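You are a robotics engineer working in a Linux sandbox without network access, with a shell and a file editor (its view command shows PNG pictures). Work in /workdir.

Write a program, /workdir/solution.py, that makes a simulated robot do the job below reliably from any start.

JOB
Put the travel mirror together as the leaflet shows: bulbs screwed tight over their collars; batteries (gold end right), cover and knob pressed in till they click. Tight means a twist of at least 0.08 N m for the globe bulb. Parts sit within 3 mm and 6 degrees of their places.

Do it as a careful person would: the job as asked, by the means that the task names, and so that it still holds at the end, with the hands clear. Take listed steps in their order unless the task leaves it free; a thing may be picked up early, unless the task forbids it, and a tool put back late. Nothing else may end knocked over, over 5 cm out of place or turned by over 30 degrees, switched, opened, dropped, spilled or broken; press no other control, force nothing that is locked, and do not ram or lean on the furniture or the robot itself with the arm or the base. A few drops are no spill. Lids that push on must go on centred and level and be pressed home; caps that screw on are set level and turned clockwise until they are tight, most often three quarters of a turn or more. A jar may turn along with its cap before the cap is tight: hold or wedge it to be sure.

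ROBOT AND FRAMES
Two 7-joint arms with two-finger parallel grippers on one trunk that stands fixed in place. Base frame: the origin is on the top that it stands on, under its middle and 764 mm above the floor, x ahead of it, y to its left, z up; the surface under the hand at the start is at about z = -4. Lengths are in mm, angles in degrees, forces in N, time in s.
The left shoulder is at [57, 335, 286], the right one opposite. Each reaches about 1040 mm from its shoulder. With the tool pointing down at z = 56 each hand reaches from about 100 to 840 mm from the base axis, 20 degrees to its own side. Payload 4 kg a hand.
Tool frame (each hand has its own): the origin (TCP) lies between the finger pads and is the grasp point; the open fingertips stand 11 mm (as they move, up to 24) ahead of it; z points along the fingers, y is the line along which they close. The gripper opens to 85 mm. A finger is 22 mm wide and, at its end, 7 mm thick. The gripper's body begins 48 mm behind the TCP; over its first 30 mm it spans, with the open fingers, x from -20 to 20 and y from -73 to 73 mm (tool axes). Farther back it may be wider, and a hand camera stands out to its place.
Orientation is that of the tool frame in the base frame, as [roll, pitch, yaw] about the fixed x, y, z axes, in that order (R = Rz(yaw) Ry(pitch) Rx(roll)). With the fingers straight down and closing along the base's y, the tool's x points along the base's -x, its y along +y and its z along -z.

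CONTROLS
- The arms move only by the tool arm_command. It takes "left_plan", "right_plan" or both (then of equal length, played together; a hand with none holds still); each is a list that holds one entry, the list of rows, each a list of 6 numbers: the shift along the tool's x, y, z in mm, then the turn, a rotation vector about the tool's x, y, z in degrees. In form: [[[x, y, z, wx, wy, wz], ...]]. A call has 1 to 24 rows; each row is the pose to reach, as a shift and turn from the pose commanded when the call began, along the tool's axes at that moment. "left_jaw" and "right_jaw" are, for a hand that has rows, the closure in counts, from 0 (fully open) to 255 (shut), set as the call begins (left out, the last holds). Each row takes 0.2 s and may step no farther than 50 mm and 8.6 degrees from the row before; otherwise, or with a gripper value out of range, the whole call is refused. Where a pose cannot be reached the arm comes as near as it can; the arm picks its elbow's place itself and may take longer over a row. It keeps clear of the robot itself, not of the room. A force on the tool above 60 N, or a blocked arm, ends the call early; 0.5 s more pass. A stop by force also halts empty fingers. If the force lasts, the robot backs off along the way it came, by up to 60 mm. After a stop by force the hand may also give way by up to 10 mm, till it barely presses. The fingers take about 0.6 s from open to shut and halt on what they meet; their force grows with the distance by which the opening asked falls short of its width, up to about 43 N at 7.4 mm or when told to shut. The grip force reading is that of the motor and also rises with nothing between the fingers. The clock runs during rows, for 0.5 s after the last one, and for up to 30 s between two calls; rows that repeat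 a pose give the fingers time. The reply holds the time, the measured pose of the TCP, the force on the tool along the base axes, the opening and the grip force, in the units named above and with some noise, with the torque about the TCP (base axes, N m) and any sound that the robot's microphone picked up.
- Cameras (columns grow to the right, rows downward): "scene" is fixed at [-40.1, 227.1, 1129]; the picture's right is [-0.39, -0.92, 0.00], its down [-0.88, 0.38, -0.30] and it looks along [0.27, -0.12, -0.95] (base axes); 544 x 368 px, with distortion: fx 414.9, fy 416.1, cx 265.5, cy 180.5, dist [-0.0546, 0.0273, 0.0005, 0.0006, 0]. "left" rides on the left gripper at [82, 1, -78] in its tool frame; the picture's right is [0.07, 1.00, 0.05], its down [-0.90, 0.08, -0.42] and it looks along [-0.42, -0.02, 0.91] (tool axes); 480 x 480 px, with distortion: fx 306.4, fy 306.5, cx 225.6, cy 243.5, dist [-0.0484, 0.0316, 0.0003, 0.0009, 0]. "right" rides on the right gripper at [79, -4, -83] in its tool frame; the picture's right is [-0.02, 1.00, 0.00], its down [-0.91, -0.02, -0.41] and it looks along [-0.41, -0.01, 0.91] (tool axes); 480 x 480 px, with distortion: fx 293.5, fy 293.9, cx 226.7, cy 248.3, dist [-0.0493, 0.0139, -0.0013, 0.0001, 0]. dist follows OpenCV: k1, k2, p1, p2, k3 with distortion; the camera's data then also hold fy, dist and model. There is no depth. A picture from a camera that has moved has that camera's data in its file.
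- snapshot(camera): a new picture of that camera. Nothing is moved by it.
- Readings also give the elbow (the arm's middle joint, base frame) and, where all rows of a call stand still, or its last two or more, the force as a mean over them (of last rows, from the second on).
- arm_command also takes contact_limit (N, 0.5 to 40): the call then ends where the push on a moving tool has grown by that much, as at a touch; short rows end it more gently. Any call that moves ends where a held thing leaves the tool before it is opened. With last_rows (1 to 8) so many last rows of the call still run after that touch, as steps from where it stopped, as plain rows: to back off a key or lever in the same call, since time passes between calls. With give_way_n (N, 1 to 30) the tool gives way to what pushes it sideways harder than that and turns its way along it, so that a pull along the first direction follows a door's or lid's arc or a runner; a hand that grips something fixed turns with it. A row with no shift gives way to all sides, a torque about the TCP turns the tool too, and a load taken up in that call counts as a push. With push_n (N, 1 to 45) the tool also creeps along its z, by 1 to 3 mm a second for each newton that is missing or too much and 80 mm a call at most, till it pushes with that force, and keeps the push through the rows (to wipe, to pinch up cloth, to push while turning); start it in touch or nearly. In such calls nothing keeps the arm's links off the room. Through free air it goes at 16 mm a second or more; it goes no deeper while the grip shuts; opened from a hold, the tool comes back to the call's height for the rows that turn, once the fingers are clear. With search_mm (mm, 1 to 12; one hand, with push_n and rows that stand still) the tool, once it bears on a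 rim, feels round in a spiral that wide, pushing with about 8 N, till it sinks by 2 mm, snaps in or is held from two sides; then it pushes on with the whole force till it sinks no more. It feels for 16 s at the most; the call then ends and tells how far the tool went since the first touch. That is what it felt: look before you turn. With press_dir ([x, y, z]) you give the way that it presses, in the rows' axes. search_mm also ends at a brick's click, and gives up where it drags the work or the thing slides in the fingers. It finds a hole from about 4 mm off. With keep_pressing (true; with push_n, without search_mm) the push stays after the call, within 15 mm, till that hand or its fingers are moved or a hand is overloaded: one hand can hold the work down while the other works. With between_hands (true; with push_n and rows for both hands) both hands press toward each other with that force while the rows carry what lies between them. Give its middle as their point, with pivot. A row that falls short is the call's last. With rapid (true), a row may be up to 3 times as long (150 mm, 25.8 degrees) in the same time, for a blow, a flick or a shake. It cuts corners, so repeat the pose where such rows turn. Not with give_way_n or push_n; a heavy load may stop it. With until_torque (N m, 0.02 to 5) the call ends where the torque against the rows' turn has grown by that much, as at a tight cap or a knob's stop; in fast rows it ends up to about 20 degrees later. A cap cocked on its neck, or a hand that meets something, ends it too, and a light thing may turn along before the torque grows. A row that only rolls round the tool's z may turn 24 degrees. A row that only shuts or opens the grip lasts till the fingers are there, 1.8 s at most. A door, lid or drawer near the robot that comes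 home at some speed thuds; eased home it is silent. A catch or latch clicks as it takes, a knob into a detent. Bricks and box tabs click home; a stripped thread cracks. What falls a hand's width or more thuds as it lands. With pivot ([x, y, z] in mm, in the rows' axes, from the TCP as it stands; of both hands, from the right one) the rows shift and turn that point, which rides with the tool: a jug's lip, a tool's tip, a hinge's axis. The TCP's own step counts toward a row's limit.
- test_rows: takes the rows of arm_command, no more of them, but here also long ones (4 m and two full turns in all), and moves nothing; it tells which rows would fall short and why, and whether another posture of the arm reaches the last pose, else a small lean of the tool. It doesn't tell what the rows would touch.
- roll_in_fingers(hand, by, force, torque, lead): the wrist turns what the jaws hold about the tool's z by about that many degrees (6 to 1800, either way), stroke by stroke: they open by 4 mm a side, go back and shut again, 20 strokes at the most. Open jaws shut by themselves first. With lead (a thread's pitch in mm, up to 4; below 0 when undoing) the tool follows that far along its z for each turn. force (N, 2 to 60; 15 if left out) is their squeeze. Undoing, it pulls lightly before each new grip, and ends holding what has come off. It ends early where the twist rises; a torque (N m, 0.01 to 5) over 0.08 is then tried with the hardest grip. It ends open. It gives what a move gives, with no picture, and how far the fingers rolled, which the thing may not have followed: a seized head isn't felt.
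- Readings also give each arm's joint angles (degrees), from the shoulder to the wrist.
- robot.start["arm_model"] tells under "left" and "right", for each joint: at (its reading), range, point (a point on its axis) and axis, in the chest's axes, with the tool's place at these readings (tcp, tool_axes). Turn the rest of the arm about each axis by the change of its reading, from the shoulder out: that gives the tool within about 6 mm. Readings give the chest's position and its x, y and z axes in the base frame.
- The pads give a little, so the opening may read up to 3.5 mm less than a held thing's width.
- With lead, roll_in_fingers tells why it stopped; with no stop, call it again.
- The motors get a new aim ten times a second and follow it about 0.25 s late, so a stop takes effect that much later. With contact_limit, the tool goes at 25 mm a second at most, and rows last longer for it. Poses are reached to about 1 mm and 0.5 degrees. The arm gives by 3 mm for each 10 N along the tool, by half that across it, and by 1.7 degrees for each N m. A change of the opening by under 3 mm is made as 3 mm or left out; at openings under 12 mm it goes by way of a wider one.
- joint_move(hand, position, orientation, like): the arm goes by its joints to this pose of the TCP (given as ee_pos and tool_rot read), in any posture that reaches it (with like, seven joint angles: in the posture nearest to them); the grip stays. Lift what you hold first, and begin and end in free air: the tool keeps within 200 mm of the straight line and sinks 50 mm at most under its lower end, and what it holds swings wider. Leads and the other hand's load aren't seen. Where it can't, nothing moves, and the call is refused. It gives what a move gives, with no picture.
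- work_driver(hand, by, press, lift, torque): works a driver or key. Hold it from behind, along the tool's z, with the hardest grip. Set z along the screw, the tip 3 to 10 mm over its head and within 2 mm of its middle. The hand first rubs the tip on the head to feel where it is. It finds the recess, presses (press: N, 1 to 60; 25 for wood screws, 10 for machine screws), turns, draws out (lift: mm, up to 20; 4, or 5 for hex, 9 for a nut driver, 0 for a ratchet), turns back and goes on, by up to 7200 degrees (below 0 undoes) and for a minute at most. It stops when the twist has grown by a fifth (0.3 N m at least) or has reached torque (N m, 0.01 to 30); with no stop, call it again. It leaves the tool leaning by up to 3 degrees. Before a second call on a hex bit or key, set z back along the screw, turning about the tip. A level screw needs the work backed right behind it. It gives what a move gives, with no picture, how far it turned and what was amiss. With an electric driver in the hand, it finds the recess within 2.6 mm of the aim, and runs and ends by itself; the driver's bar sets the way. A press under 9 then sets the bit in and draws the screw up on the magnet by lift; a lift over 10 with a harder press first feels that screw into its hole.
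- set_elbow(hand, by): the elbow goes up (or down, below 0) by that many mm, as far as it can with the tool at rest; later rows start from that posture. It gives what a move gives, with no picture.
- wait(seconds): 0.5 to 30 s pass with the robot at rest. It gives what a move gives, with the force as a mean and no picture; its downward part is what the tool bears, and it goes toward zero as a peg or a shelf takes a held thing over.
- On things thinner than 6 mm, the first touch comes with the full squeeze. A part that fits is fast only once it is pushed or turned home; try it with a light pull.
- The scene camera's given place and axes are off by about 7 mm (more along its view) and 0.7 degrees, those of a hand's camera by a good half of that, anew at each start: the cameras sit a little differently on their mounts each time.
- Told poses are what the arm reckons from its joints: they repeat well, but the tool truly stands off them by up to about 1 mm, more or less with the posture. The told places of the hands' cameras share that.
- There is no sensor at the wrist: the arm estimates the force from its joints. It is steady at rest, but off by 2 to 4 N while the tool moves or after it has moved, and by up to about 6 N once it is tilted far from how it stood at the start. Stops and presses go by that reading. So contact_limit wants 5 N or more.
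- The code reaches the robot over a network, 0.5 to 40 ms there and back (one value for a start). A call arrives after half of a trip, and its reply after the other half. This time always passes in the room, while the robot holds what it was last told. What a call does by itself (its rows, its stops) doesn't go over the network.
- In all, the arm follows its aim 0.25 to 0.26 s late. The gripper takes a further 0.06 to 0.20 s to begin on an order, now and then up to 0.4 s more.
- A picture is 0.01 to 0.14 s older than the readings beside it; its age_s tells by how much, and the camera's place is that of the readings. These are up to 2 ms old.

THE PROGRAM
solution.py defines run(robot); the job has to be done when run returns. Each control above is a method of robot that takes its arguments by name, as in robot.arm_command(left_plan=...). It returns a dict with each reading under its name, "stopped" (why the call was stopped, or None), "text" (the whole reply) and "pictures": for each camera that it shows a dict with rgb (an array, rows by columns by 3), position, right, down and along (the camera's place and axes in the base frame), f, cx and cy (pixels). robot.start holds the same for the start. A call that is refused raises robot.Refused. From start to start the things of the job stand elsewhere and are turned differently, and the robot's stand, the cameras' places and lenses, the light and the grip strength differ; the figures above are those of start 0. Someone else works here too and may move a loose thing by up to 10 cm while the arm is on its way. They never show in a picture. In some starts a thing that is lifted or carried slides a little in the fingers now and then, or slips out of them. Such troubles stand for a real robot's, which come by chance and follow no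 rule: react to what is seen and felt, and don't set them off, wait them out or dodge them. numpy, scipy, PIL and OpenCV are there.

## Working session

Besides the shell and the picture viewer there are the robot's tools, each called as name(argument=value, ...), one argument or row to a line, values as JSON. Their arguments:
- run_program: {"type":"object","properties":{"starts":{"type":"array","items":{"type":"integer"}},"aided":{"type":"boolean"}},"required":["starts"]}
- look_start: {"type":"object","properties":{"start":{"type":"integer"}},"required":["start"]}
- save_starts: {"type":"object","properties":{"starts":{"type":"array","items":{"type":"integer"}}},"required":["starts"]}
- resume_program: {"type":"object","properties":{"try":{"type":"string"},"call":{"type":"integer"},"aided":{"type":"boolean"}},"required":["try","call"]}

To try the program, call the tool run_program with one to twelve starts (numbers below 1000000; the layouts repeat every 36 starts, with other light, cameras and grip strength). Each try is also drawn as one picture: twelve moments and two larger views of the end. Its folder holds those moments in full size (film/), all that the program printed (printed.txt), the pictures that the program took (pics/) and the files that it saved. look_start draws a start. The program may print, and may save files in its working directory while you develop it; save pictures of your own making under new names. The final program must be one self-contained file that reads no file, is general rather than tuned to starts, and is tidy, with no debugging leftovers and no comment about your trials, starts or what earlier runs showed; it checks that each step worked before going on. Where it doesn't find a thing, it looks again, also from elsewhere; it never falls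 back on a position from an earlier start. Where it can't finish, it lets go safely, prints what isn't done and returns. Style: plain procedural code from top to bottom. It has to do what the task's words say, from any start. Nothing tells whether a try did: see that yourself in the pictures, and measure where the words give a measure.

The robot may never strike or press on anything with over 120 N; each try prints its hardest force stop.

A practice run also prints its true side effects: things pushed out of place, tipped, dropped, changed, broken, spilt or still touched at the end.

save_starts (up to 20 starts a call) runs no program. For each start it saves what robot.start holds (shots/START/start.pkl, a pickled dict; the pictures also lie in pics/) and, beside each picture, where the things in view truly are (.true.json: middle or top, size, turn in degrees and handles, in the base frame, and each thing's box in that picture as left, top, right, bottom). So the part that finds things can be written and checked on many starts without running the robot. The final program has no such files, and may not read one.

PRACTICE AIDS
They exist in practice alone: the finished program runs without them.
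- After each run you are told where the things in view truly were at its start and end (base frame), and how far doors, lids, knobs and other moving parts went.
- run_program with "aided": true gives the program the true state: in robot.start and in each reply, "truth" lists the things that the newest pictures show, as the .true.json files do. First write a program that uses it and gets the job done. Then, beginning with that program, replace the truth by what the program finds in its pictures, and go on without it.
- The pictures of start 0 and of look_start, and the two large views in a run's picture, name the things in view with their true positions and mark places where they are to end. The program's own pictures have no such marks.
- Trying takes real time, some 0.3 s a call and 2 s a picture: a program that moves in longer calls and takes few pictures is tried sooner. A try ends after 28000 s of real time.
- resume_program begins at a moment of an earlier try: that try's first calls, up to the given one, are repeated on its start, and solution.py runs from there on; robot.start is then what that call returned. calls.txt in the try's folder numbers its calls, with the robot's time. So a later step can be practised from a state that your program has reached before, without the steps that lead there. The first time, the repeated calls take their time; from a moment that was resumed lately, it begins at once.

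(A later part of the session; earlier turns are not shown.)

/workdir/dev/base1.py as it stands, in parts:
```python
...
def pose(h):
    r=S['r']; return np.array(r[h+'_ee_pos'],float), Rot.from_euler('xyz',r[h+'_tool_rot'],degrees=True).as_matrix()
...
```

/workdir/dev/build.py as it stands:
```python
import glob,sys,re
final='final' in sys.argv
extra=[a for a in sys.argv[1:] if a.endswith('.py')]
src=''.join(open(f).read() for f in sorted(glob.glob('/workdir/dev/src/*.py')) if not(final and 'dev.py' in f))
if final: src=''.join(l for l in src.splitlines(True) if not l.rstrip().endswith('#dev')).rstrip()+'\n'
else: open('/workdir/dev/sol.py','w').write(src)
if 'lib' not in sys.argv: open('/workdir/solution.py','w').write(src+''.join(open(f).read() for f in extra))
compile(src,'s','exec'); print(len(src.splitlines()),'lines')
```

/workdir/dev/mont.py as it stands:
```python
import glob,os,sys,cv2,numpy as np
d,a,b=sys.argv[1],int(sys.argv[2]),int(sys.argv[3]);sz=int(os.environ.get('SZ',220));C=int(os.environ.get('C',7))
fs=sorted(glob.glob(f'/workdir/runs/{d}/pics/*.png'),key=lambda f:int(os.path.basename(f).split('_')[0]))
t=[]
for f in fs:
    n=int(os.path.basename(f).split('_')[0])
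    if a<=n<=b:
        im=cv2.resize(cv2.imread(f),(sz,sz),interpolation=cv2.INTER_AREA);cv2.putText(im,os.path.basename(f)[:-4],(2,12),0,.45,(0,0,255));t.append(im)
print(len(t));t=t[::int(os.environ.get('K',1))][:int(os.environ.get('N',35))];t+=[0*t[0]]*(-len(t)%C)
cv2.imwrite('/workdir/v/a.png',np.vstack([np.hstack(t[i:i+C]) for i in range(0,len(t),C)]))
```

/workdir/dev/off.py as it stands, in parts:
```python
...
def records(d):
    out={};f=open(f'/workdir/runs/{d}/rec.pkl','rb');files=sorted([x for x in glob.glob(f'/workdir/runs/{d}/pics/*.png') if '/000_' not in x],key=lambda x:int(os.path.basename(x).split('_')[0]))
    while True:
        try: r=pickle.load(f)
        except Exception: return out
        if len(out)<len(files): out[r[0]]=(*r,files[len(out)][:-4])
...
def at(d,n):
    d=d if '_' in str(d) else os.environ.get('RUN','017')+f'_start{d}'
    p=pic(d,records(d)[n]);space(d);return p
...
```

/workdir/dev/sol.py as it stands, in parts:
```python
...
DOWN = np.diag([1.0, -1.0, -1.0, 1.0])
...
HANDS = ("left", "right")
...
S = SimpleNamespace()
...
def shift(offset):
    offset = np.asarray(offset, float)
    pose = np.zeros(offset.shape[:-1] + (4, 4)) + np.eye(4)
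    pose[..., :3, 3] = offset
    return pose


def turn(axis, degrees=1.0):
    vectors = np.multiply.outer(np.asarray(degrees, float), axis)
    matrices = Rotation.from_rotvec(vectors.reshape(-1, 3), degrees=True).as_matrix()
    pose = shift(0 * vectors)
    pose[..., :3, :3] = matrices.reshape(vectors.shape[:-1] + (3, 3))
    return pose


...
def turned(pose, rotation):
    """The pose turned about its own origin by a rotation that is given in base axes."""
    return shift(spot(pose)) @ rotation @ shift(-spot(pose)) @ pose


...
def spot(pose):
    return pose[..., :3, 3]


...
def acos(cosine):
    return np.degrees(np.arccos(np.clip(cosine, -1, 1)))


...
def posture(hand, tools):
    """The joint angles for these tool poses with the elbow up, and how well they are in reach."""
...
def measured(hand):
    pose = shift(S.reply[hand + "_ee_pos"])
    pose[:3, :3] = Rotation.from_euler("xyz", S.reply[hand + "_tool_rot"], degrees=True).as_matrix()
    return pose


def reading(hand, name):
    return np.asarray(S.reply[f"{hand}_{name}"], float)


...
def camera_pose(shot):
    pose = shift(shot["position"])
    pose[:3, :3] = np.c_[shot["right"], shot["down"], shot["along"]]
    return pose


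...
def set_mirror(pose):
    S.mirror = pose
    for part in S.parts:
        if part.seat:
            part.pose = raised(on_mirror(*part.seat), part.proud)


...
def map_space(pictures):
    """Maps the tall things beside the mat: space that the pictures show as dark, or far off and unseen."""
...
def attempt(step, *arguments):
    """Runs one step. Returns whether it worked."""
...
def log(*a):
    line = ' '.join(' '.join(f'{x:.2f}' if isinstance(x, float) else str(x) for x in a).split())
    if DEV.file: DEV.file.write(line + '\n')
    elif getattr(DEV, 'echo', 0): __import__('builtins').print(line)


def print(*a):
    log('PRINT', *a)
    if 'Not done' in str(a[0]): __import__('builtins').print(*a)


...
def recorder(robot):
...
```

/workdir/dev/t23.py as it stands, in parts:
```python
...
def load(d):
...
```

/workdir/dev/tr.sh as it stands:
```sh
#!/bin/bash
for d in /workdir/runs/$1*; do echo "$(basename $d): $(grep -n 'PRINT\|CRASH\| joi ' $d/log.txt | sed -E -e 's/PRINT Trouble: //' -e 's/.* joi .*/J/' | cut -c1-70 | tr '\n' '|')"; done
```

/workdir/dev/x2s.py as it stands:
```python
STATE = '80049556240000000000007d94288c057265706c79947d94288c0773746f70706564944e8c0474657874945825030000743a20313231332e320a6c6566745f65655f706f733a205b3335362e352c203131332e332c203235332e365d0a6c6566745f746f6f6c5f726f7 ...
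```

```bash
cd /workdir; dev/tr.sh 034; ls runs/033_start287/pics/*.png | xargs -n1 basename | tr '\n' ' '; tail -32 runs/033_start287/calls.txt | tr '\n' ';'; echo; cat dev/off.py; grep -n "log(" dev/src/50_mirror.py | cut -c1-220; grep -i "calib" runs/034_start287/log.txt | cut -c1-250
```

```text
034_start282: 140:the battery is no longer where it was|
034_start283: 293:the knob is no longer where it was|349:the left arm cannot get there|
034_start287: 403:the collar is no longer where it was|
000_left.png 000_right.png 000_scene.png 009_scene.png 014_left.png 018_left.png 023_left.png 028_left.png 031_left.png 040_right.png 045_right.png 049_right.png 053_right.png 056_right.png 060_right.png 064_right.png 069_right.png 072_right.png 29 63.5 s arm_command;30 65.0 s arm_command;31 65.0 s snapshot;32 65.2 s test_rows;33 68.9 s arm_command;34 71.1 s set_elbow;35 71.1 s snapshot;36 71.3 s test_rows;37 74.6 s arm_command;38 74.6 s snapshot;39 75.6 s test_rows;40 79.9 s arm_command;41 79.9 s snapshot;42 80.1 s test_rows;43 83.8 s arm_command;44 83.8 s snapshot;45 84.0 s test_rows;46 87.3 s arm_command;47 87.3 s snapshot;48 88.4 s test_rows;49 92.7 s arm_command;50 92.7 s snapshot;51 93.0 s test_rows;52 96.7 s arm_command;53 99.2 s set_elbow;54 99.2 s snapshot;55 99.5 s test_rows;56 102.8 s arm_command;57 102.8 s snapshot;58 104.0 s test_rows;59 109.3 s arm_command;60 111.5 s arm_command;
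import sys,glob,json,os; sys.path.insert(0,'/workdir/dev')
import sol
from sol import *
from mont import mont
from builtins import print
def records(d):
    out={};f=open(f'/workdir/runs/{d}/rec.pkl','rb');files=sorted([x for x in glob.glob(f'/workdir/runs/{d}/pics/*.png') if '/000_' not in x],key=lambda x:int(os.path.basename(x).split('_')[0]))
    while True:
        try: r=pickle.load(f)
        except Exception: return out
        if len(out)<len(files): out[r[0]]=(*r,files[len(out)][:-4])
def pic(d,rec,restore=True):
    n,cam,state,truth,b=rec
    keep=dict(vars(S))
    shot=json.load(open(b+'.json'));shot['rgb']=cv2.imread(b+'.png')[...,::-1].copy()
    vars(S).update(copy.deepcopy(state));S.robot=SimpleNamespace(snapshot=lambda camera:{'pictures':{cam:shot}})
    if not callable(getattr(S,'unknown',0)): space(d)
    if not hasattr(S,"refused"): S.refused={h:[] for h in HANDS}
    for q in S.parts: vars(q).setdefault("grips",[])
    p=photograph(cam);p.raw=shot['rgb'];p.truth=truth;p.number=n
    if not restore: vars(S).update(keep)
    return p
def draw(p,items,c=None,half=None,sc=1,mask=False):
    im=np.ascontiguousarray(p.raw[...,::-1])
    if mask: im[p.clear==0,0]=200
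    if c is None: c=np.array(im.shape[1::-1])/2;half=c
    half=np.ones(2)*half
    im=cv2.warpAffine(im,np.array([[sc,0,sc*(half[0]-c[0])],[0,sc,sc*(half[1]-c[1])]],float),(int(2*half[0]*sc),int(2*half[1]*sc)),flags=cv2.INTER_CUBIC)
    for it in items:
        shape,pose=it[:2];pl=inv(viewpoint(p))@scaled(pose)
        for q in through_lens(p,apply(pl,outline(p,shape,pl)[0])):
            u,v=np.round((q-c+half)*sc).astype(int)
            if 0<=u<im.shape[1] and 0<=v<im.shape[0]: im[v:v+1+(sc>1.5),u:u+1+(sc>1.5)]=it[2] if len(it)>2 else (0,255,0)
    return im
CAL=pickle.load(open('/workdir/dev/cal.pkl','rb'))
NAME={'battery':'battery','cover':'battery cover','knob':'dimmer knob','collar':'chrome collar','bulb':'globe bulb'}
SURVEYS=['013_start25']+[os.path.basename(d) for d in sorted(glob.glob('/workdir/runs/014*'))]
def survey_pics(d):
    R=records(d);st=pickle.load(open(f'/workdir/runs/{d}/st_survey.pkl','rb'))
    ps=[pic(d,R[n]) for _,n in st['pictures']];vars(S).update(st)
    for h in HANDS: S.eye[h],S.mirror,S.scale=CAL[d,h]
    S.kit=S.tray=S.mirror;T=[]
    for r in R.values():
        for t in r[3] or []:
            if not any(t['name']==u['name'] and norm(np.subtract(t['centre'],u['centre']))<5 for u in T): T.append(t)
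    return ps,T
def centre(kind,pose): return spot(pose)-(8*S.scale*pose[:3,2] if kind=='bulb' else 0)
def nearest(T,kind,pose):
    c=[t for t in T if t['name']==NAME[kind]]
    return min(c,key=lambda t:norm(centre(kind,pose)-t['centre'])) if c else dict(centre=[9999]*3,tilt=0,yaw=0)
def crop(p,kind,pose,size=96,txt='',ol=True):
    h=(34 if kind!='cover' else 130)*p.focal[0]/norm(spot(pose-viewpoint(p)))
    im=draw(p,[(KINDS[kind].shape,pose)] if ol else [],project(p,centre(kind,pose)[None])[0],h,size/2/h+1e-6)
    cv2.putText(im,txt,(1,9),0,.33,(0,255,255));return im
def oldpic(f,hand,op=85.3):
    r=pickle.load(open(f,'rb'));shot=list(r['pictures'].values())[0] if 'pictures' in r else r
    S.robot=SimpleNamespace(snapshot=lambda camera:{'pictures':{hand:shot}});S.reply[hand+'_opening']=op
    p=photograph(hand);p.raw=shot['rgb'];return p
def wire(p,things,im=None,col=(0,255,0)):
    im=np.ascontiguousarray(p.raw[...,::-1]) if im is None else im
    for frame,half,r in things:
        if half[0]==0 and half[1]==0:
            L=[circle(r,z,count=24) for z in np.linspace(-half[2],half[2],int(half[2]/40)+2)];L=[np.r_[l,l[:1]] for l in L]
        else:
            c=box(-half[0]-r,half[0]+r,-half[1]-r,half[1]+r,-half[2],half[2]);L=[np.linspace(c[a],c[b],12) for a in range(8) for b in range(a) if bin(a^b).count('1')==1]
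        for l in L:
            q=apply(inv(viewpoint(p))@frame,l);ok=q[:,2]>np.hypot(q[:,0],q[:,1])/1.3
            if ok.sum()>1: cv2.polylines(im,[through_lens(p,q[ok]).round().astype(np.int32)],False,col,1)
    return im
def at(d,n):
    d=d if '_' in str(d) else os.environ.get('RUN','017')+f'_start{d}'
    p=pic(d,records(d)[n]);space(d);return p
def space(d):
    f=f'/workdir/runs/{d}/st_survey.pkl'
    S.unknown=(os.path.exists(f) and pickle.load(open(f,'rb')).get('space')) or (lambda p:100+0*p[...,0])
def near(kind,x,y): return min([p for p in S.parts if p.kind==kind],key=lambda q:norm(spot(q.pose)[:2]-[x,y]))
def why(hand,tools,opening,skip):
    arm=posture(hand,tools);m,r=robot_balls(hand,tools,opening)
    out=[]
    ob=obstacles(skip)
    D=np.array([(distance(m,[o])-r).min(1) for o in ob])
    for i in range(len(tools)):
        out.append(f"sp{arm.spare[i]:.0f} j7 {arm.joints[i,6]:.0f} room {D[:,i].min():.1f}@{D[:,i].argmin()} above {(m[i,:,2]-r-ground_level(m[i])).min():.1f} doubt {(S.unknown(m[i])-r).min():.0f}")
    return out
32:    light = np.log(colours.min(2) + 20)
118:    log("calibrate", hand, values[:11], values[-1], shares)  #dev
126:    log("calibrate", hand, float(offset[2, 3]), values[:11], values[-1], shares)  #dev
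129:    log("mirror", spot(S.mirror), float(atan2(S.mirror[1, 0], S.mirror[0, 0])), float(S.scale * 320))  #dev
140:    log("settle", values, shares)  #dev
170:        log("  follow", values, shares)  #dev
198:    log("  tray", values, shares)  #dev
226:    log("bodies", np.sort(np.bincount(bodies.ravel()))[::-1][1:7])  #dev
calibrate left [ 1.31 -0.65 0.11 0.22 0.1 0.33 0.78 -3.43 -1.98 -0.32 0.01] 0.45 [1. 0.99 0.98]
calibrate left 2.00 [-0.3 0.07 -0.92 -0.03 0.01 0.17 -0.02 -0.01 1.87 -0.16 -0. ] 0.45 [1. 0.98 0.98 0.43 0.47 0.48]
calibrate right [-5.46 -1.3 -0.05 0.27 -0.12 0.23 -0.25 0.03 -0.21 0.04 0.02] 0.39 [1. 0.98 0.98]
calibrate right 6.00 [ 0.13 0.13 -1.12 -0.01 -0.01 0.06 0. -0.1 5.96 -0.06 -0.02] 0.39 [1. 0.98 0.98 0.33 0.47 0.35]
calibrate right [-0.15 -0.12 0.15 -0.03 0.01 -0.03 -0.13 0.02 -0.04 0.03 -0. ] 0.42 [1. 0.97 0.98]
calibrate right 2.00 [ 0.28 0.39 -2.17 0.01 -0.04 0.08 0.06 0.07 2. -0.08 0. ] 0.42 [1. 0.97 0.98 0.26 0.46 0.34]
calibrate right [ 0.01 -0.01 0.08 0.01 0.02 -0.08 0.17 0.14 -0.16 0.09 0. ] 0.39 [1. 0.98 0.97]
calibrate right 2.00 [-0.11 0.43 -2.05 0. 0.01 0.06 0.03 -0.06 2.04 -0.05 0. ] 0.39 [0.99 0.98 0.98 0.4 0.47 0.36]
```

```bash
cd /workdir; python3 - <<'EOF'
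import re,glob,numpy as np
out=[]
for f in sorted(glob.glob('runs/02[6-9]*/log.txt')+glob.glob('runs/03[04]*/log.txt')):
    L=[l for l in open(f) if re.match(r'calibrate \w+ -?\d',l)]
    for l in L:
        sh=np.array(re.findall(r'\[([^\]]*)\]',l)[-1].split(),float)
        out.append((np.median(sh[3:]),sh[:3].min(),f[5:17],len(L),l.split()[1],l.split()[2],sh[3:].tolist()))
out.sort()
for o in out[:12]: print(o)
print(len(out),np.percentile([o[0] for o in out],[5,25,50,75,95]),np.sort([o[1] for o in out])[:6])
EOF
grep "^mirror" runs/034_start287/log.txt; SZ=200 C=8 N=64 python3 dev/mont.py 033_start283 480 900
```

```text
(np.float64(0.34), np.float64(0.97), '034_start287', 4, 'right', '2.00', [0.26, 0.46, 0.34])
(np.float64(0.35), np.float64(0.98), '034_start287', 4, 'right', '6.00', [0.33, 0.47, 0.35])
(np.float64(0.38), np.float64(0.97), '028_start245', 4, 'left', '2.00', [0.37, 0.48, 0.38])
(np.float64(0.4), np.float64(0.96), '028_start245', 4, 'left', '-2.00', [0.39, 0.48, 0.4])
(np.float64(0.4), np.float64(0.98), '034_start287', 4, 'right', '2.00', [0.4, 0.47, 0.36])
(np.float64(0.41), np.float64(0.96), '026_start221', 2, 'left', '2.00', [0.41, 0.47, 0.38])
(np.float64(0.42), np.float64(0.96), '030_start262', 2, 'left', '6.00', [0.4, 0.47, 0.42])
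(np.float64(0.42), np.float64(0.99), '029_start255', 2, 'left', '10.00', [0.42, 0.46, 0.41])
(np.float64(0.43), np.float64(0.96), '029_start257', 2, 'left', '-2.00', [0.41, 0.47, 0.43])
(np.float64(0.43), np.float64(0.98), '026_start220', 2, 'right', '6.00', [0.43, 0.48, 0.43])
(np.float64(0.43), np.float64(0.99), '029_start252', 2, 'left', '-4.00', [0.43, 0.47, 0.39])
(np.float64(0.44), np.float64(0.93), '030_start260', 2, 'right', '6.00', [0.48, 0.33, 0.44])
128 [0.42 0.45 0.47 0.48 0.49] [0.91 0.92 0.92 0.93 0.93 0.93]
mirror [332.41 33.03 23.84] -81.58 311.72
mirror [332.3 33.27 23.59] -81.59 311.90
mirror [332.38 33.36 23.56] -81.65 311.82
mirror [332.5 33.17 23.44] -81.61 312.18
99
```

View /workdir/v/a.png

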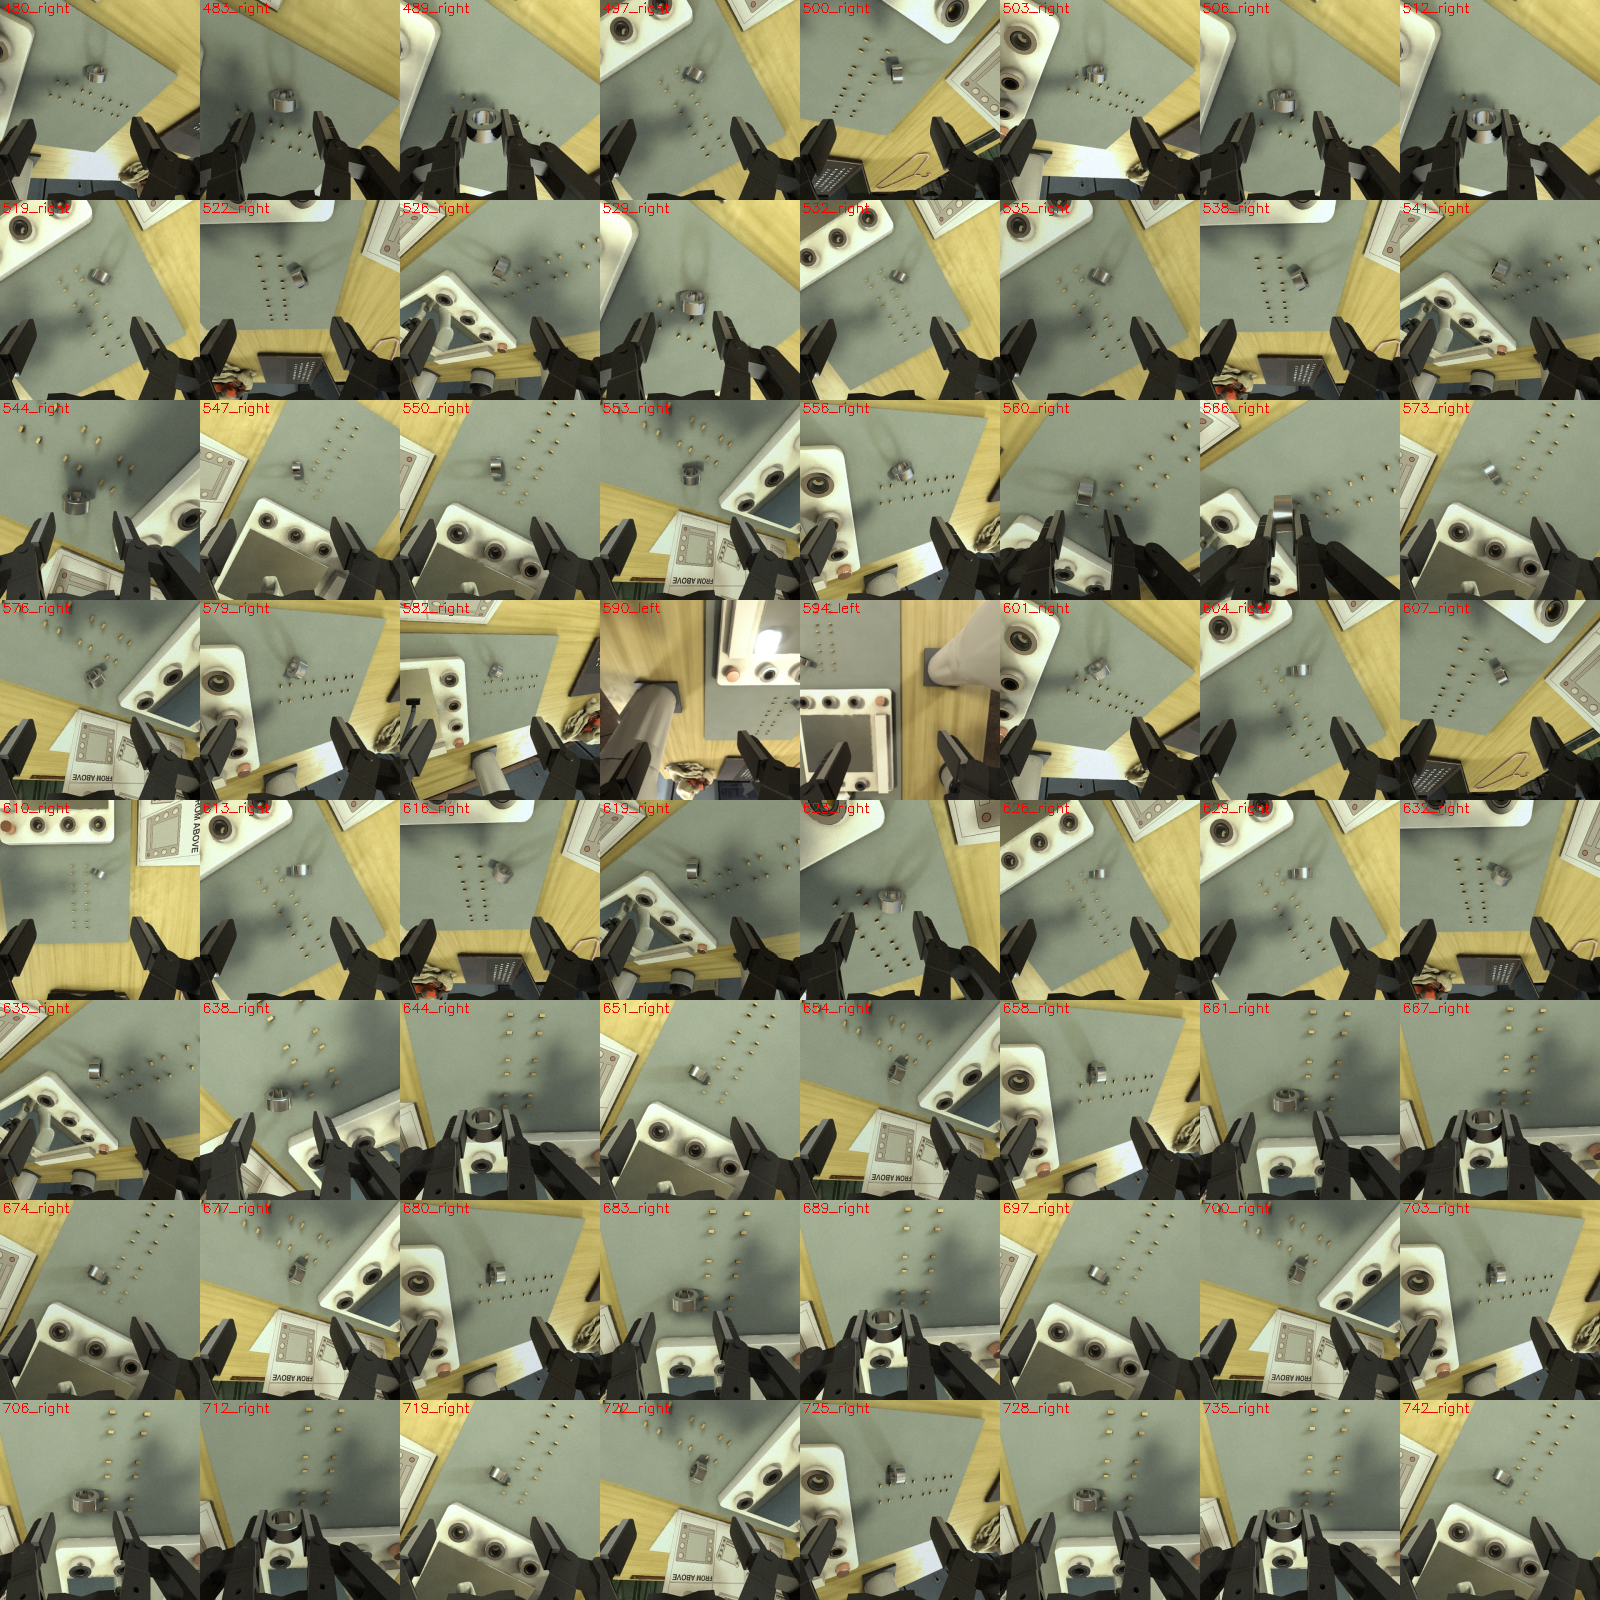

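```bash
cd /workdir; mv dev/mont.py dev/mt.py; ls dev/__pycache__ | grep -i mont; grep -l "mont(" dev/*.py | wc -l; grep -h "mont(" dev/t6*.py dev/t5*.py | head -5 | cut -c1-160; ls runs/034_start283 | grep st_ | tr '\n' ' '; grep -n "=====" runs/034_start283/log.txt | cut -c1-70 | sed -n 7,16p; grep -n "joint_move\|set_elbow" runs/033_start282/calls.txt | cut -d: -f2 | awk '{printf "%s:%s ", $1, substr($4,1,1)}'
```

```text
13
mont(ims,'/workdir/v/a.png',3)
st_110.pkl st_129.pkl st_158.pkl st_183.pkl st_203.pkl st_220.pkl st_254.pkl st_263.pkl st_286.pkl st_305.pkl st_322.pkl st_339.pkl st_361.pkl st_378.pkl st_405.pkl st_433.pkl st_452.pkl st_495.pkl st_538.pkl st_581.pkl st_604.pkl st_647.pkl st_671.pkl st_711.pkl st_733.pkl st_776.pkl st_787.pkl st_83.pkl st_survey.pkl 294:===== knob [ 468. -366.39 8.91] -> [ 128. -106. 8.3]
337:===== collar [ 40.32 -241.32 -0.36] -> [126. 99. 8.]
350:===== collar [ 301.55 -466.87 9.22] -> [126. 99. 8.]
381:===== collar [ 300.56 -400.63 9.09] -> [126. 31. 8.]
410:===== collar [ 146.2 -148.07 0.94] -> [126. -37. 8.]
436:===== collar [ 235.43 -467.91 8.66] -> [-126. 99. 8.]
462:===== collar [ 72.86 -447.73 -0.42] -> [-126. -37. 8.]
489:===== collar [ 424.79 -346.92 8.14] -> [-126. -37. 8.]
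515:===== collar [ 39.42 -240.33 -0.28] -> [-126. 31. 8.]
545:===== collar [ 425.12 -347.24 8.09] -> [-126. 31. 8.]
210:s 633:s 788:s 792:s 817:s 825:s 833:s 841:s 972:s 976:s 1120:s 1144:s 1174:s 1178:s 1234:s 1239:s 1297:s 1302:s 1360:s 1365:s 1417:s 1428:s 1480:s 1491:s 1540:s 1551:s 1562:s 1612:s 1623:s 1673:s 1684:s 1712:s 1721:s 1725:s 1729:s 1861:s ls: cannot access 'dev/__pycache__': No such file or directory
```

View /workdir/runs/033_start282/film.png

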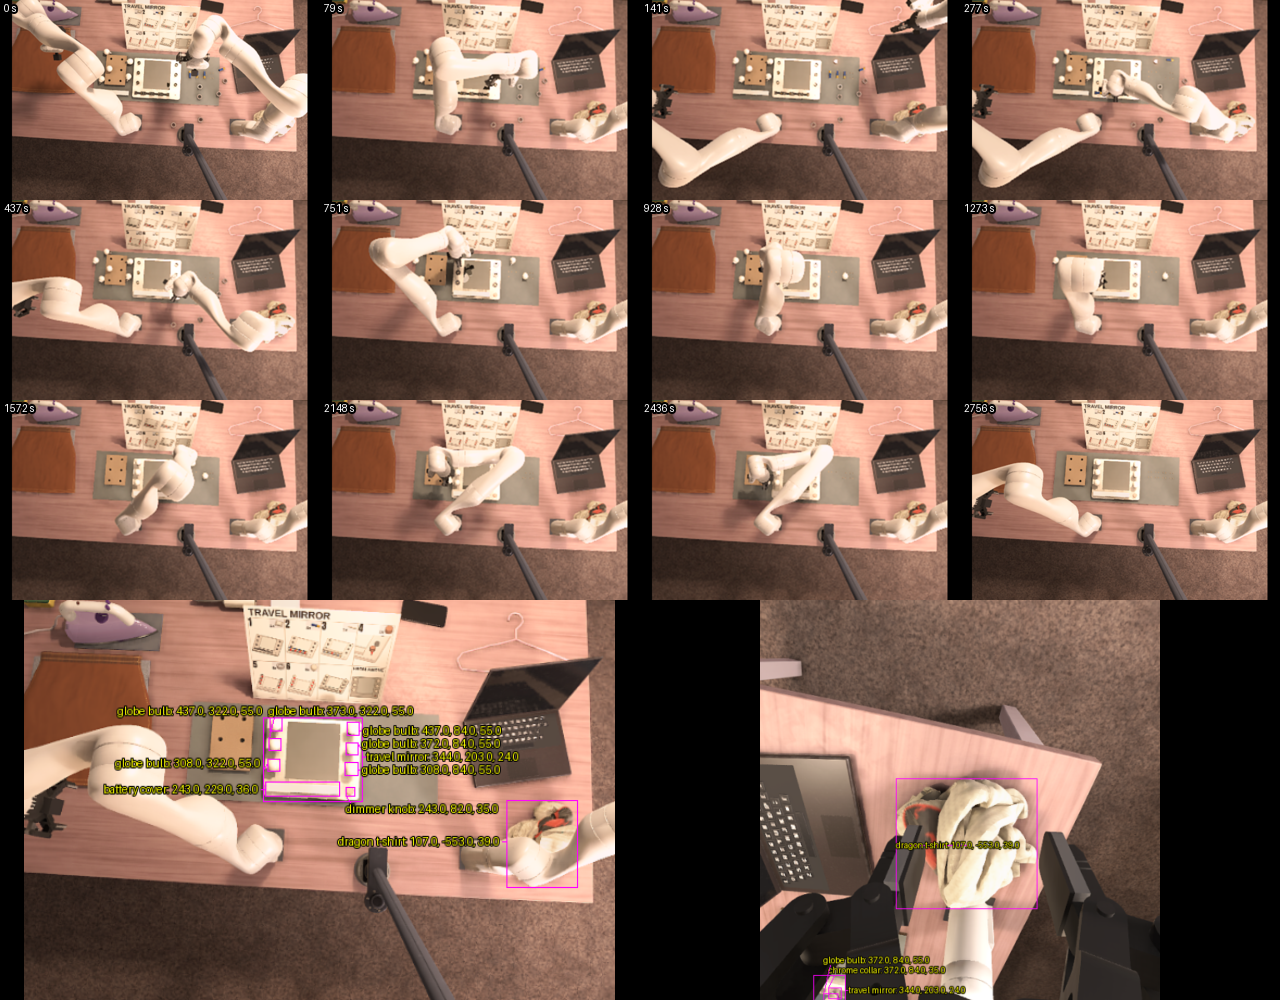

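```bash
cd /workdir; cat > dev/mont.py <<'EOF'
import cv2,numpy as np
def mont(ims,path,cols):
    ims=list(ims);ims+=[0*ims[0]]*(-len(ims)%cols)
    cv2.imwrite(path,np.vstack([np.hstack(ims[i:i+cols]) for i in range(0,len(ims),cols)]))
EOF
cd dev; cat > /tmp/a.py <<'EOF'
from off import *
at('034_start282',min(k for k in records('034_start282') if k>100))
d='/workdir/runs/033_start282'
calls=[l.split() for l in open(d+'/calls.txt')];snaps=[c for c in calls if c[3]=='snapshot']
fs=sorted([x for x in glob.glob(d+'/pics/*.json') if '/000_' not in x],key=lambda x:int(os.path.basename(x).split('_')[0]))
for c,f in zip(snaps,fs):
    if 700<float(c[1])<1330:
        cam=f.split('_')[-1][:-5]
        if cam=='scene': print(c[:2],'scene');continue
        T=camera_pose(json.load(open(f)))@inv(S.mount[cam]);P=posture(cam,T)
        print(c[0],c[1],os.path.basename(f)[:-5],spot(T).round(),'lean',acos(-T[2,2]).round(),P.joints.round(),P.spare.round())
EOF
PYTHONPATH=.:$PYTHONPATH python3 /tmp/a.py | tr -s ' ' | tr -d '.'
```

```text
476 7098 523_left [350 380 91] lean 00 [ -10 21 0 132 0 28 -101] 690
482 7201 530_left [ 383 -112 99] lean 230 [ 45 56 0 61 -16 81 14] 540
489 7311 537_left [345 463 162] lean 120 [-23 6 0 133 5 28 -17] 590
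492 7352 540_left [394 502 102] lean 00 [-27 26 0 117 0 37 -37] 1430
498 7429 546_left [443 317 131] lean 00 [ 2 24 0 113 -0 43 -111] 1300
508 7610 557_left [440 317 131] lean 00 [ 2 23 0 114 0 42 -107] 1320
533 8129 583_left [441 319 125] lean 00 [ 2 24 0 115 1 41 28] 1350
536 8165 586_left [428 -7 145] lean 180 [ 33 30 0 101 -24 42 7] 1110
539 8202 589_left [398 -46 255] lean 130 [55 24 0 87 13 62 26] 660
542 8260 592_left [431 7 147] lean 290 [ 30 25 0 118 -53 22 -22] 1160
545 8297 595_left [420 -4 145] lean 120 [ 45 28 0 104 7 37 -26] 850
548 8339 598_left [483 -27 83] lean 150 [ 37 55 0 62 -6 77 -21] 620
555 8463 606_left [463 441 107] lean 510 [-41 52 0 88 -36 81 151] 540
562 8573 613_left [414 391 163] lean 120 [ -5 12 0 126 10 32 -39] 1010
565 8607 616_left [462 431 101] lean 00 [-14 30 0 109 0 40 -36] 1350
571 8685 622_left [377 321 130] lean 00 [ 2 17 0 125 0 38 -112] 1050
581 8882 633_left [376 319 131] lean 00 [ 2 17 0 125 0 38 -107] 1040
611 9454 664_left [375 321 126] lean 00 [ 2 18 0 125 0 37 -50] 1020
614 9512 667_left [503 564 157] lean 70 [-29 30 0 97 -3 46 146] 1230
617 9573 670_left [414 540 121] lean 380 [-58 30 0 125 -67 42 77] 1040
620 9650 673_left [509 534 83] lean 00 [-24 39 0 95 0 46 -34] 1240
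626 9748 679_left [456 -32 93] lean 230 [ 54 49 0 76 23 66 -108] 670
634 9901 688_left [400 59 111] lean 410 [ 15 30 0 135 -105 35 106] 500
637 9942 691_left [449 35 144] lean 120 [ 31 30 0 101 -15 43 64] 1140
640 9980 694_left [463 -19 80] lean 420 [ 19 51 0 88 -48 61 134] 930
647 10088 701_left [469 500 111] lean 240 [-16 46 0 81 10 76 21] 650
654 10174 708_left [417 461 161] lean 120 [-17 14 0 123 7 31 -24] 1150
657 10211 711_left [465 502 102] lean 00 [-23 32 0 105 0 43 -28] 1310
667 10356 722_left [311 319 128] lean 00 [ 2 11 0 136 0 34 -113] 460
686 10715 741_left [310 322 131] lean 00 [ 2 10 0 136 0 35 -108] 470
757 12217 815_left [309 320 126] lean 00 [ 2 11 0 136 -1 33 -107] 430
784 12744 843_left [310 321 127] lean 00 [ 2 11 0 136 0 33 -43] 440
789 12856 848_left [271 574 146] lean 120 [-61 16 0 125 -19 40 100] 1040
793 12913 852_left [341 566 159] lean 220 [-51 30 0 100 -14 68 -37] 800
796 13010 855_left [334 550 93] lean 120 [-30 29 0 116 14 43 41] 1290
802 13111 861_left [456 -24 104] lean 110 [40 36 0 97 -6 36 25] 970
813 13227 872_left [469 575 157] lean 90 [ -30 26 0 103 2 42 -128] 1330
```

```bash
cd /workdir; cat > dev/x3.py <<'EOF'


def run(robot):
    robot = recorder(robot)
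    vars(S).update(pickle.loads(bytes.fromhex(STATE)))
    S.robot, S.reply, S.working = robot, robot.start, "left"
    log("joints", reading("left", "joint angles"), reading("left", "elbow"))
    for hand in HANDS:
        S.aim[hand] = measured(hand)
    map_space([])
    set_mirror(shift([-3, 2, 0]) @ turned(S.mirror, turn(Z, -0.7)))
    S.parts = [p for p in S.parts if p.kind != "bulb" or p.pose[1, 3] > 200]
    part = min((p for p in S.parts if p.kind == "bulb"), key=lambda p: p.pose[0, 3])
    part.proud = 6
    attempt(finish, part)
EOF
st=$(ls runs/034_start282/st_[0-9]*.pkl | sort -t_ -k3 -n | tail -1); echo $st; python3 -c "
open('dev/x2s.py','w').write('\nSTATE = %r\n' % open('$st','rb').read().hex())"
python3 dev/build.py dev/x3.py dev/x2s.py
```

```text
runs/034_start282/st_880.pkl
2120 lines
```

resume_program(
  try="033_start282",
  call=686,
)

```text
start 282: the program ran to its end; ended at 1195 s after 63 calls; force stops 0; side effects: the hand isn't clear of vanity bulb; picture: runs/035_start282/film.png
truly, at the start (base frame, mm): travel mirror middle [348.0, 199.0, 24.0], turned -90.0 degrees; chrome collar middle [358.0, -244.0, 5.0], turned 162.0 degrees; chrome collar middle [309.0, -77.0, 14.0], turned -90.0 degrees; chrome collar middle [269.0, -201.0, 14.0], turned 76.0 degrees; chrome collar middle [60.0, 81.0, 5.0], turned -34.0 degrees; chrome collar middle [244.0, -77.0, 14.0], turned -90.0 degrees; chrome collar middle [99.0, -89.0, 5.0], turned 142.0 degrees; globe bulb middle [449.0, 383.0, 26.0], turned -126.0 degrees; globe bulb middle [507.0, 525.0, 25.0], turned 165.0 degrees; globe bulb middle [443.0, 603.0, 25.0], turned 58.0 degrees; globe bulb middle [393.0, 501.0, 36.0], turned -90.0 degrees; globe bulb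 middle [345.0, 383.0, 25.0], turned 75.0 degrees; globe bulb middle [322.0, 554.0, 25.0], turned -112.0 degrees; battery middle [389.0, -13.0, 13.0], turned 0.0 degrees; battery middle [389.0, -60.0, 13.0], turned 180.0 degrees; battery middle [389.0, -107.0, 13.0], turned 180.0 degrees
truly, at the end (base frame, mm): travel mirror middle [347.0, 202.0, 24.0], turned -90.0 degrees; chrome collar middle [440.0, 84.0, 35.0], turned -151.0 degrees; chrome collar middle [311.0, 83.0, 35.0], turned 0.0 degrees; chrome collar middle [438.0, 321.0, 35.0], turned 25.0 degrees; chrome collar middle [374.0, 321.0, 35.0], turned -140.0 degrees; chrome collar middle [310.0, 321.0, 35.0], turned -92.0 degrees; chrome collar middle [375.0, 83.0, 35.0], turned 172.0 degrees; globe bulb middle [375.0, 321.0, 55.0], turned -125.0 degrees; globe bulb middle [310.0, 320.0, 57.0], turned 174.0 degrees; globe bulb middle [444.0, 603.0, 25.0], turned 58.0 degrees; globe bulb middle [439.0, 321.0, 55.0], turned 147.0 degrees; globe bulb middle [383.0, -109.0, 25.0], turned 23.0 degrees; globe bulb middle [323.0, 554.0, 25.0], turned -112.0 degrees; battery cover middle [246.0, 228.0, 36.0], turned 90.0 degrees; dimmer knob middle [246.0, 80.0, 35.0], turned -58.0 degrees; travel mirror work board middle [358.0, 199.0, 11.0], turned -90.0 degrees
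```

```bash
cd /workdir; cut -c1-260 runs/035_start282/log.txt | sed -n '1,14p;60,70p'
```

```text
joints [ 46.8 12.9 53.1 136.8 162.8 -36.5 94.2] [133.8 263.2 694.9]
bodies [128142 75600]
#1 test left hand would fall short: row 16, 17, 18 (row 16: joint 6, 7 at its end (1 is at the shoulder); short by 2.0 mm and 4.0 degrees; another posture of the arm reaches the last pose)
#2 test left hand would fall short: row 16, 17, 18 (row 16: joint 6, 7 at its end (1 is at the shoulder); short by 2.0 mm and 4.0 degrees; another posture of the arm reaches the last pose)
#3 test left hand would fall short: row 16, 17, 18 (row 16: joint 6, 7 at its end (1 is at the shoulder); short by 1.0 mm and 5.0 degrees; another posture of the arm reaches the last pose)
#5 t1073 arm l plan=4,jaw=94 p [307.0, 322.5, 129.9] F [1 0 0] Tz 0.32 op 54.0/0 j [ 47 13 53 138 163 -36 94]
#6 snapshot left
follow [ 1.88 2.69 -0.38 0.26 -0.58] [0.82]
follow [0. 0. 0. 0. 0.] [0.]
in seat bulb [0.37 0.68 2.1 ] [0.76]
#7 t1076 arm l plan=2,cont=9,jaw=118 p [309.7, 319.9, 81.6] F [-1 1 0] Tz 0.18 op 46.0/0 j [ 34 22 41 141 147 -26 109]
#8 t1077 arm l plan=2,jaw=154 p [310.8, 320.2, 81.7] F [ 1 0 -1] Tz 0.11 op 37.2/17 j [ 33 22 40 141 146 -26 110]
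#9 t1080 arm l plan=12,unti=0.2 p [310.6, 320.3, 81.2] F [2 1 3] Tz 0.22 op 37.2/18 j [ 21 20 24 140 159 -23 156]
#10 t1081 arm l plan=1,jaw=121 p [309.3, 320.4, 81.1] F [ 1 1 -1] Tz 0.21 op 45.2/0 j [ 21 20 24 141 159 -23 156]
#56 t1179 arm l plan=2,jaw=154 p [310.4, 320.1, 77.0] F [ 0 0 -1] Tz 0.14 op 37.2/17 j [ 32 23 39 141 146 -25 111]
#57 t1182 arm l plan=12,unti=0.2 p [310.2, 320.3, 76.7] F [0 1 2] Tz 0.08 op 37.2/18 j [ 20 20 22 141 159 -22 155]
#58 t1183 arm l plan=1,jaw=121 p [310.2, 320.3, 76.6] F [ 0 1 -1] Tz 0.08 op 44.8/0 j [ 20 20 22 141 159 -22 155]
#59 t1186 arm l plan=13 p [310.2, 320.1, 76.6] F [-1 0 -2] Tz 0.08 op 44.8/0 j [ 32 22 39 141 145 -24 111]
#60 t1188 arm l plan=2,jaw=154 p [310.4, 320.2, 76.8] F [ 2 0 -2] Tz 0.05 op 37.2/17 j [ 32 22 39 141 145 -25 111]
#61 t1191 arm l plan=12,unti=0.2 p [310.1, 320.3, 76.3] F [0 0 1] Tz 0.07 op 37.2/18 j [ 19 20 21 141 159 -21 155]
#62 t1192 arm l plan=1,jaw=121 p [310.0, 320.3, 76.2] F [-1 0 -2] Tz 0.08 op 44.8/0 j [ 19 20 21 141 159 -21 155]
#63 t1195 arm l plan=13 p [309.9, 320.3, 76.2] F [ 0 1 -2] Tz 0.10 op 44.8/0 j [ 33 23 40 141 144 -25 113]
PRINT Trouble: the bulb does not get tight
```

```bash
cd /workdir; python3 - <<'EOF'
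import re,glob,numpy as np
for f in sorted(glob.glob('runs/02[5-9]*/log.txt')+glob.glob('runs/03[04]*/log.txt')):
    seq=[];J=[]
    for l in open(f):
        m=re.match(r'#(\d+) t\d+ (\w+) (\w) .* j \[([^\]]*)\]',l)
        if m:
            j=np.array(m[4].split(),int)
            if m[2]=='joi': J.append(m[1])
            if j[5]<0 or j[1]<0 or abs(j[4])>135 or abs(j[2])>120: seq.append((int(m[1]),m[3],j.tolist()))
        elif 'REFUSED' in l: J.append('R'+l.split()[0])
    if len(seq)>2 or J: print(f[5:17],len(seq),'j6<0:',sum(s[2][5]<0 for s in seq),seq[:1],seq[-1:],J[:6])
EOF
python3 -c "
import pickle;s=pickle.load(open('shots/100/start.pkl','rb'));print(s['arm_model']['left']['range'])"
cat > dev/x3.py <<'EOF'


def run(robot):
    robot = recorder(robot)
    vars(S).update(pickle.loads(bytes.fromhex(STATE)))
    S.robot, S.reply, S.working = robot, robot.start, "left"
    hand = "left"
    log("joints", reading("left", "joint angles"), reading("left", "elbow"), spot(measured(hand)), reading(hand, "opening"))
    for other in HANDS:
        S.aim[other] = measured(other)
    map_space([])
    attempt(unwind, hand)
    for k in range(3):
        S.reply = robot.set_elbow(hand=hand, by=400)
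        log("elbow", reading(hand, "elbow"), posture(hand, measured(hand)).elbow)
    for radius, height in ((440, 345), (440, 500), (350, 600), (550, 345)):
        for bearing in (0, 45, 90, -45):
            tool = shift([*S.shoulder[hand][:2], 0]) @ turn(Z, bearing) @ shift([radius, 0, height]) @ DOWN
            log(radius, height, bearing)
            if attempt(lambda: robot.joint_move(hand=hand, position=spot(tool).tolist(), like=posture(hand, tool).joints.tolist(), orientation=Rotation.from_matrix(tool[:3, :3]).as_euler("xyz", degrees=True).tolist())):
                return
EOF
python3 dev/build.py dev/x3.py dev/x2s.py; sed -n '786,845p' runs/033_start282/calls.txt | awk '{printf "%s:%s:%s ", $1,$2, substr($4,1,3)}'
```

```text
025_start29/ 1 j6<0: 0 [(44, 'l', [-48, -29, 8, 119, 4, 70, -2])] [(44, 'l', [-48, -29, 8, 119, 4, 70, -2])] ['809']
025_start34/ 16 j6<0: 2 [(2, 'l', [85, -18, 126, 86, 14, 83, 39])] [(626, 'l', [86, 33, 32, 131, -17, -15, 49])] ['48']
025_start38/ 8 j6<0: 0 [(2, 'l', [79, -22, 119, 85, 19, 84, 38])] [(63, 'r', [-16, -15, 8, 108, 2, 72, -9])] ['23']
025_start51/ 8 j6<0: 0 [(2, 'l', [80, -23, 117, 84, 21, 85, 36])] [(25, 'l', [145, -25, 105, 87, 8, 87, 81])] ['26']
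026_start220 112 j6<0: 0 [(40, 'r', [2, -33, 23, 116, 7, 81, 19])] [(304, 'r', [119, -1, 124, 110, -14, 72, 99])] ['R#122', 'R#149', 'R#175', 'R#200', 'R#228', 'R#257']
026_start222 322 j6<0: 321 [(71, 'l', [-30, -28, 12, 118, -1, 74, 16])] [(1100, 'l', [-120, 33, -72, 77, -149, -91, 152])] []
026_start223 2 j6<0: 0 [(7, 'l', [-129, -48, -71, 96, -45, 100, -124])] [(51, 'l', [3, -27, 20, 117, 24, 78, -45])] ['8']
027_start220 4 j6<0: 0 [(40, 'r', [3, -33, 23, 116, 7, 81, 18])] [(68, 'l', [-21, -29, 13, 117, 9, 77, 1])] ['46']
027_start235 4 j6<0: 3 [(47, 'l', [-25, -17, 2, 114, 8, 66, -35])] [(524, 'l', [43, 30, -13, 118, -2, -1, -20])] []
027_start236 3 j6<0: 0 [(51, 'r', [-28, -19, -2, 114, 1, 70, 0])] [(74, 'l', [-36, -12, 9, 108, -11, 76, 48])] []
027_start237 3 j6<0: 0 [(43, 'r', [-34, -29, -4, 117, -4, 75, 0])] [(68, 'l', [-10, -29, 12, 117, 6, 76, -10])] []
028_start240 12 j6<0: 6 [(577, 'l', [46, 24, 36, 145, -140, 19, 164])] [(1102, 'l', [-20, 37, -41, 124, -62, -10, 81])] ['589']
028_start244 5 j6<0: 1 [(2, 'l', [82, -16, 126, 88, 12, 83, 42])] [(267, 'l', [38, 35, -39, 120, -59, -8, -94])] ['9']
028_start245 5 j6<0: 3 [(66, 'l', [2, -33, 26, 116, 22, 85, -38])] [(538, 'l', [48, 31, 63, 144, -50, -2, 176])] []
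028_start249 2 j6<0: 0 [(1, 'l', [120, -35, 72, 104, 33, 89, 127])] [(577, 'r', [-3, -8, -9, 115, 18, 95, -13])] ['2']
029_start249 2 j6<0: 1 [(1, 'l', [120, -35, 72, 104, 33, 89, 127])] [(637, 'l', [24, 32, -27, 121, 18, -2, -3])] ['2']
029_start253 5 j6<0: 4 [(41, 'r', [14, -25, 9, 114, 17, 92, -91])] [(850, 'r', [42, 57, -30, 92, -53, -9, 83])] []
029_start255 3 j6<0: 1 [(41, 'r', [-47, -22, -22, 111, -8, 76, -7])] [(782, 'l', [9, 34, -35, 124, 14, -12, -27])] []
029_start256 3 j6<0: 0 [(41, 'r', [-22, -28, -15, 118, 8, 74, -54])] [(1263, 'r', [-18, -10, 5, 123, 15, 50, -45])] []
030_start259 8 j6<0: 7 [(69, 'l', [-26, -22, 9, 115, 10, 73, -22])] [(422, 'l', [40, 42, -51, 125, -53, -18, -128])] []
030_start264 5 j6<0: 0 [(1, 'l', [120, -40, 76, 94, 39, 95, 137])] [(54, 'l', [66, -36, 90, 84, 26, 85, 58])] ['2', '55']
[[-175.0, 175.0], [-126.0, 126.0], [-175.0, 175.0], [2.0, 145.0], [-175.0, 175.0], [-117.0, 117.0], [-175.0, 175.0]]
2120 lines
786:1280.1:arm 787:1283.8:arm 788:1285.6:set 789:1285.6:sna 790:1286.2:tes 791:1290.5:arm 792:1291.3:set 793:1291.3:sna 794:1296.5:tes 795:1301.0:arm 796:1301.0:sna 797:1303.4:arm 798:1305.0:arm 799:1306.3:arm 800:1306.4:tes 801:1311.1:arm 802:1311.1:sna 803:1312.2:arm 804:1313.8:arm 805:1315.4:arm 806:1316.5:arm 807:1317.0:tes 808:1317.0:tes 809:1317.1:tes 810:1317.1:tes 811:1322.0:arm 812:1322.7:arm 813:1322.7:sna 814:1323.4:tes 815:1328.8:arm 816:1331.9:arm 817:1333.3:set 818:1333.3:sna 819:1334.2:tes 820:1334.2:tes 821:1334.2:tes 822:1334.3:tes 823:1340.2:arm 824:1343.9:arm 825:1345.4:set 826:1345.4:sna 827:1347.8:arm 828:1349.1:arm 829:1350.4:arm 830:1350.5:tes 831:1355.8:arm 832:1359.3:arm 833:1361.2:set 834:1361.2:sna 835:1362.4:arm 836:1364.0:arm 837:1365.1:arm 838:1366.2:arm 839:1366.8:tes 840:1369.5:arm 841:1371.0:set 842:1371.0:sna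 843:1371.8:tes 844:1373.9:arm 845:1373.9:sna 
```

resume_program(
  try="033_start282",
  call=825,
)

```text
start 282: the program ran to its end; ended at 1365 s after 6 calls; force stops 0; side effects: none; picture: runs/036_start282/film.png
truly, at the start (base frame, mm): travel mirror middle [348.0, 199.0, 24.0], turned -90.0 degrees; chrome collar middle [358.0, -244.0, 5.0], turned 162.0 degrees; chrome collar middle [309.0, -77.0, 14.0], turned -90.0 degrees; chrome collar middle [269.0, -201.0, 14.0], turned 76.0 degrees; chrome collar middle [60.0, 81.0, 5.0], turned -34.0 degrees; chrome collar middle [244.0, -77.0, 14.0], turned -90.0 degrees; chrome collar middle [99.0, -89.0, 5.0], turned 142.0 degrees; globe bulb middle [449.0, 383.0, 26.0], turned -126.0 degrees; globe bulb middle [507.0, 525.0, 25.0], turned 165.0 degrees; globe bulb middle [443.0, 603.0, 25.0], turned 58.0 degrees; globe bulb middle [393.0, 501.0, 36.0], turned -90.0 degrees; globe bulb middle [345.0, 383.0, 25.0], turned 75.0 degrees; globe bulb middle [322.0, 554.0, 25.0], turned -112.0 degrees; battery middle [389.0, -13.0, 13.0], turned 0.0 degrees; battery middle [389.0, -60.0, 13.0], turned 180.0 degrees; battery middle [389.0, -107.0, 13.0], turned 180.0 degrees
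truly, at the end (base frame, mm): travel mirror middle [347.0, 202.0, 24.0], turned -90.0 degrees; chrome collar middle [439.0, 84.0, 35.0], turned -151.0 degrees; chrome collar middle [311.0, 83.0, 35.0], turned 0.0 degrees; chrome collar middle [438.0, 321.0, 35.0], turned 25.0 degrees; chrome collar middle [374.0, 321.0, 35.0], turned -140.0 degrees; chrome collar middle [310.0, 321.0, 35.0], turned -92.0 degrees; chrome collar middle [375.0, 83.0, 35.0], turned 172.0 degrees; globe bulb middle [374.0, 321.0, 55.0], turned -125.0 degrees; globe bulb middle [310.0, 320.0, 55.0], turned -132.0 degrees; globe bulb middle [444.0, 603.0, 25.0], turned 58.0 degrees; globe bulb middle [439.0, 321.0, 55.0], turned 147.0 degrees; globe bulb middle [385.0, -108.0, 24.0], turned 24.0 degrees; globe bulb middle [457.0, -20.0, 22.0], turned 156.0 degrees; battery cover middle [245.0, 227.0, 36.0], turned 90.0 degrees; dimmer knob middle [246.0, 80.0, 35.0], turned -58.0 degrees; leaflet middle [638.0, 197.0, 130.0], turned -90.0 degrees
```

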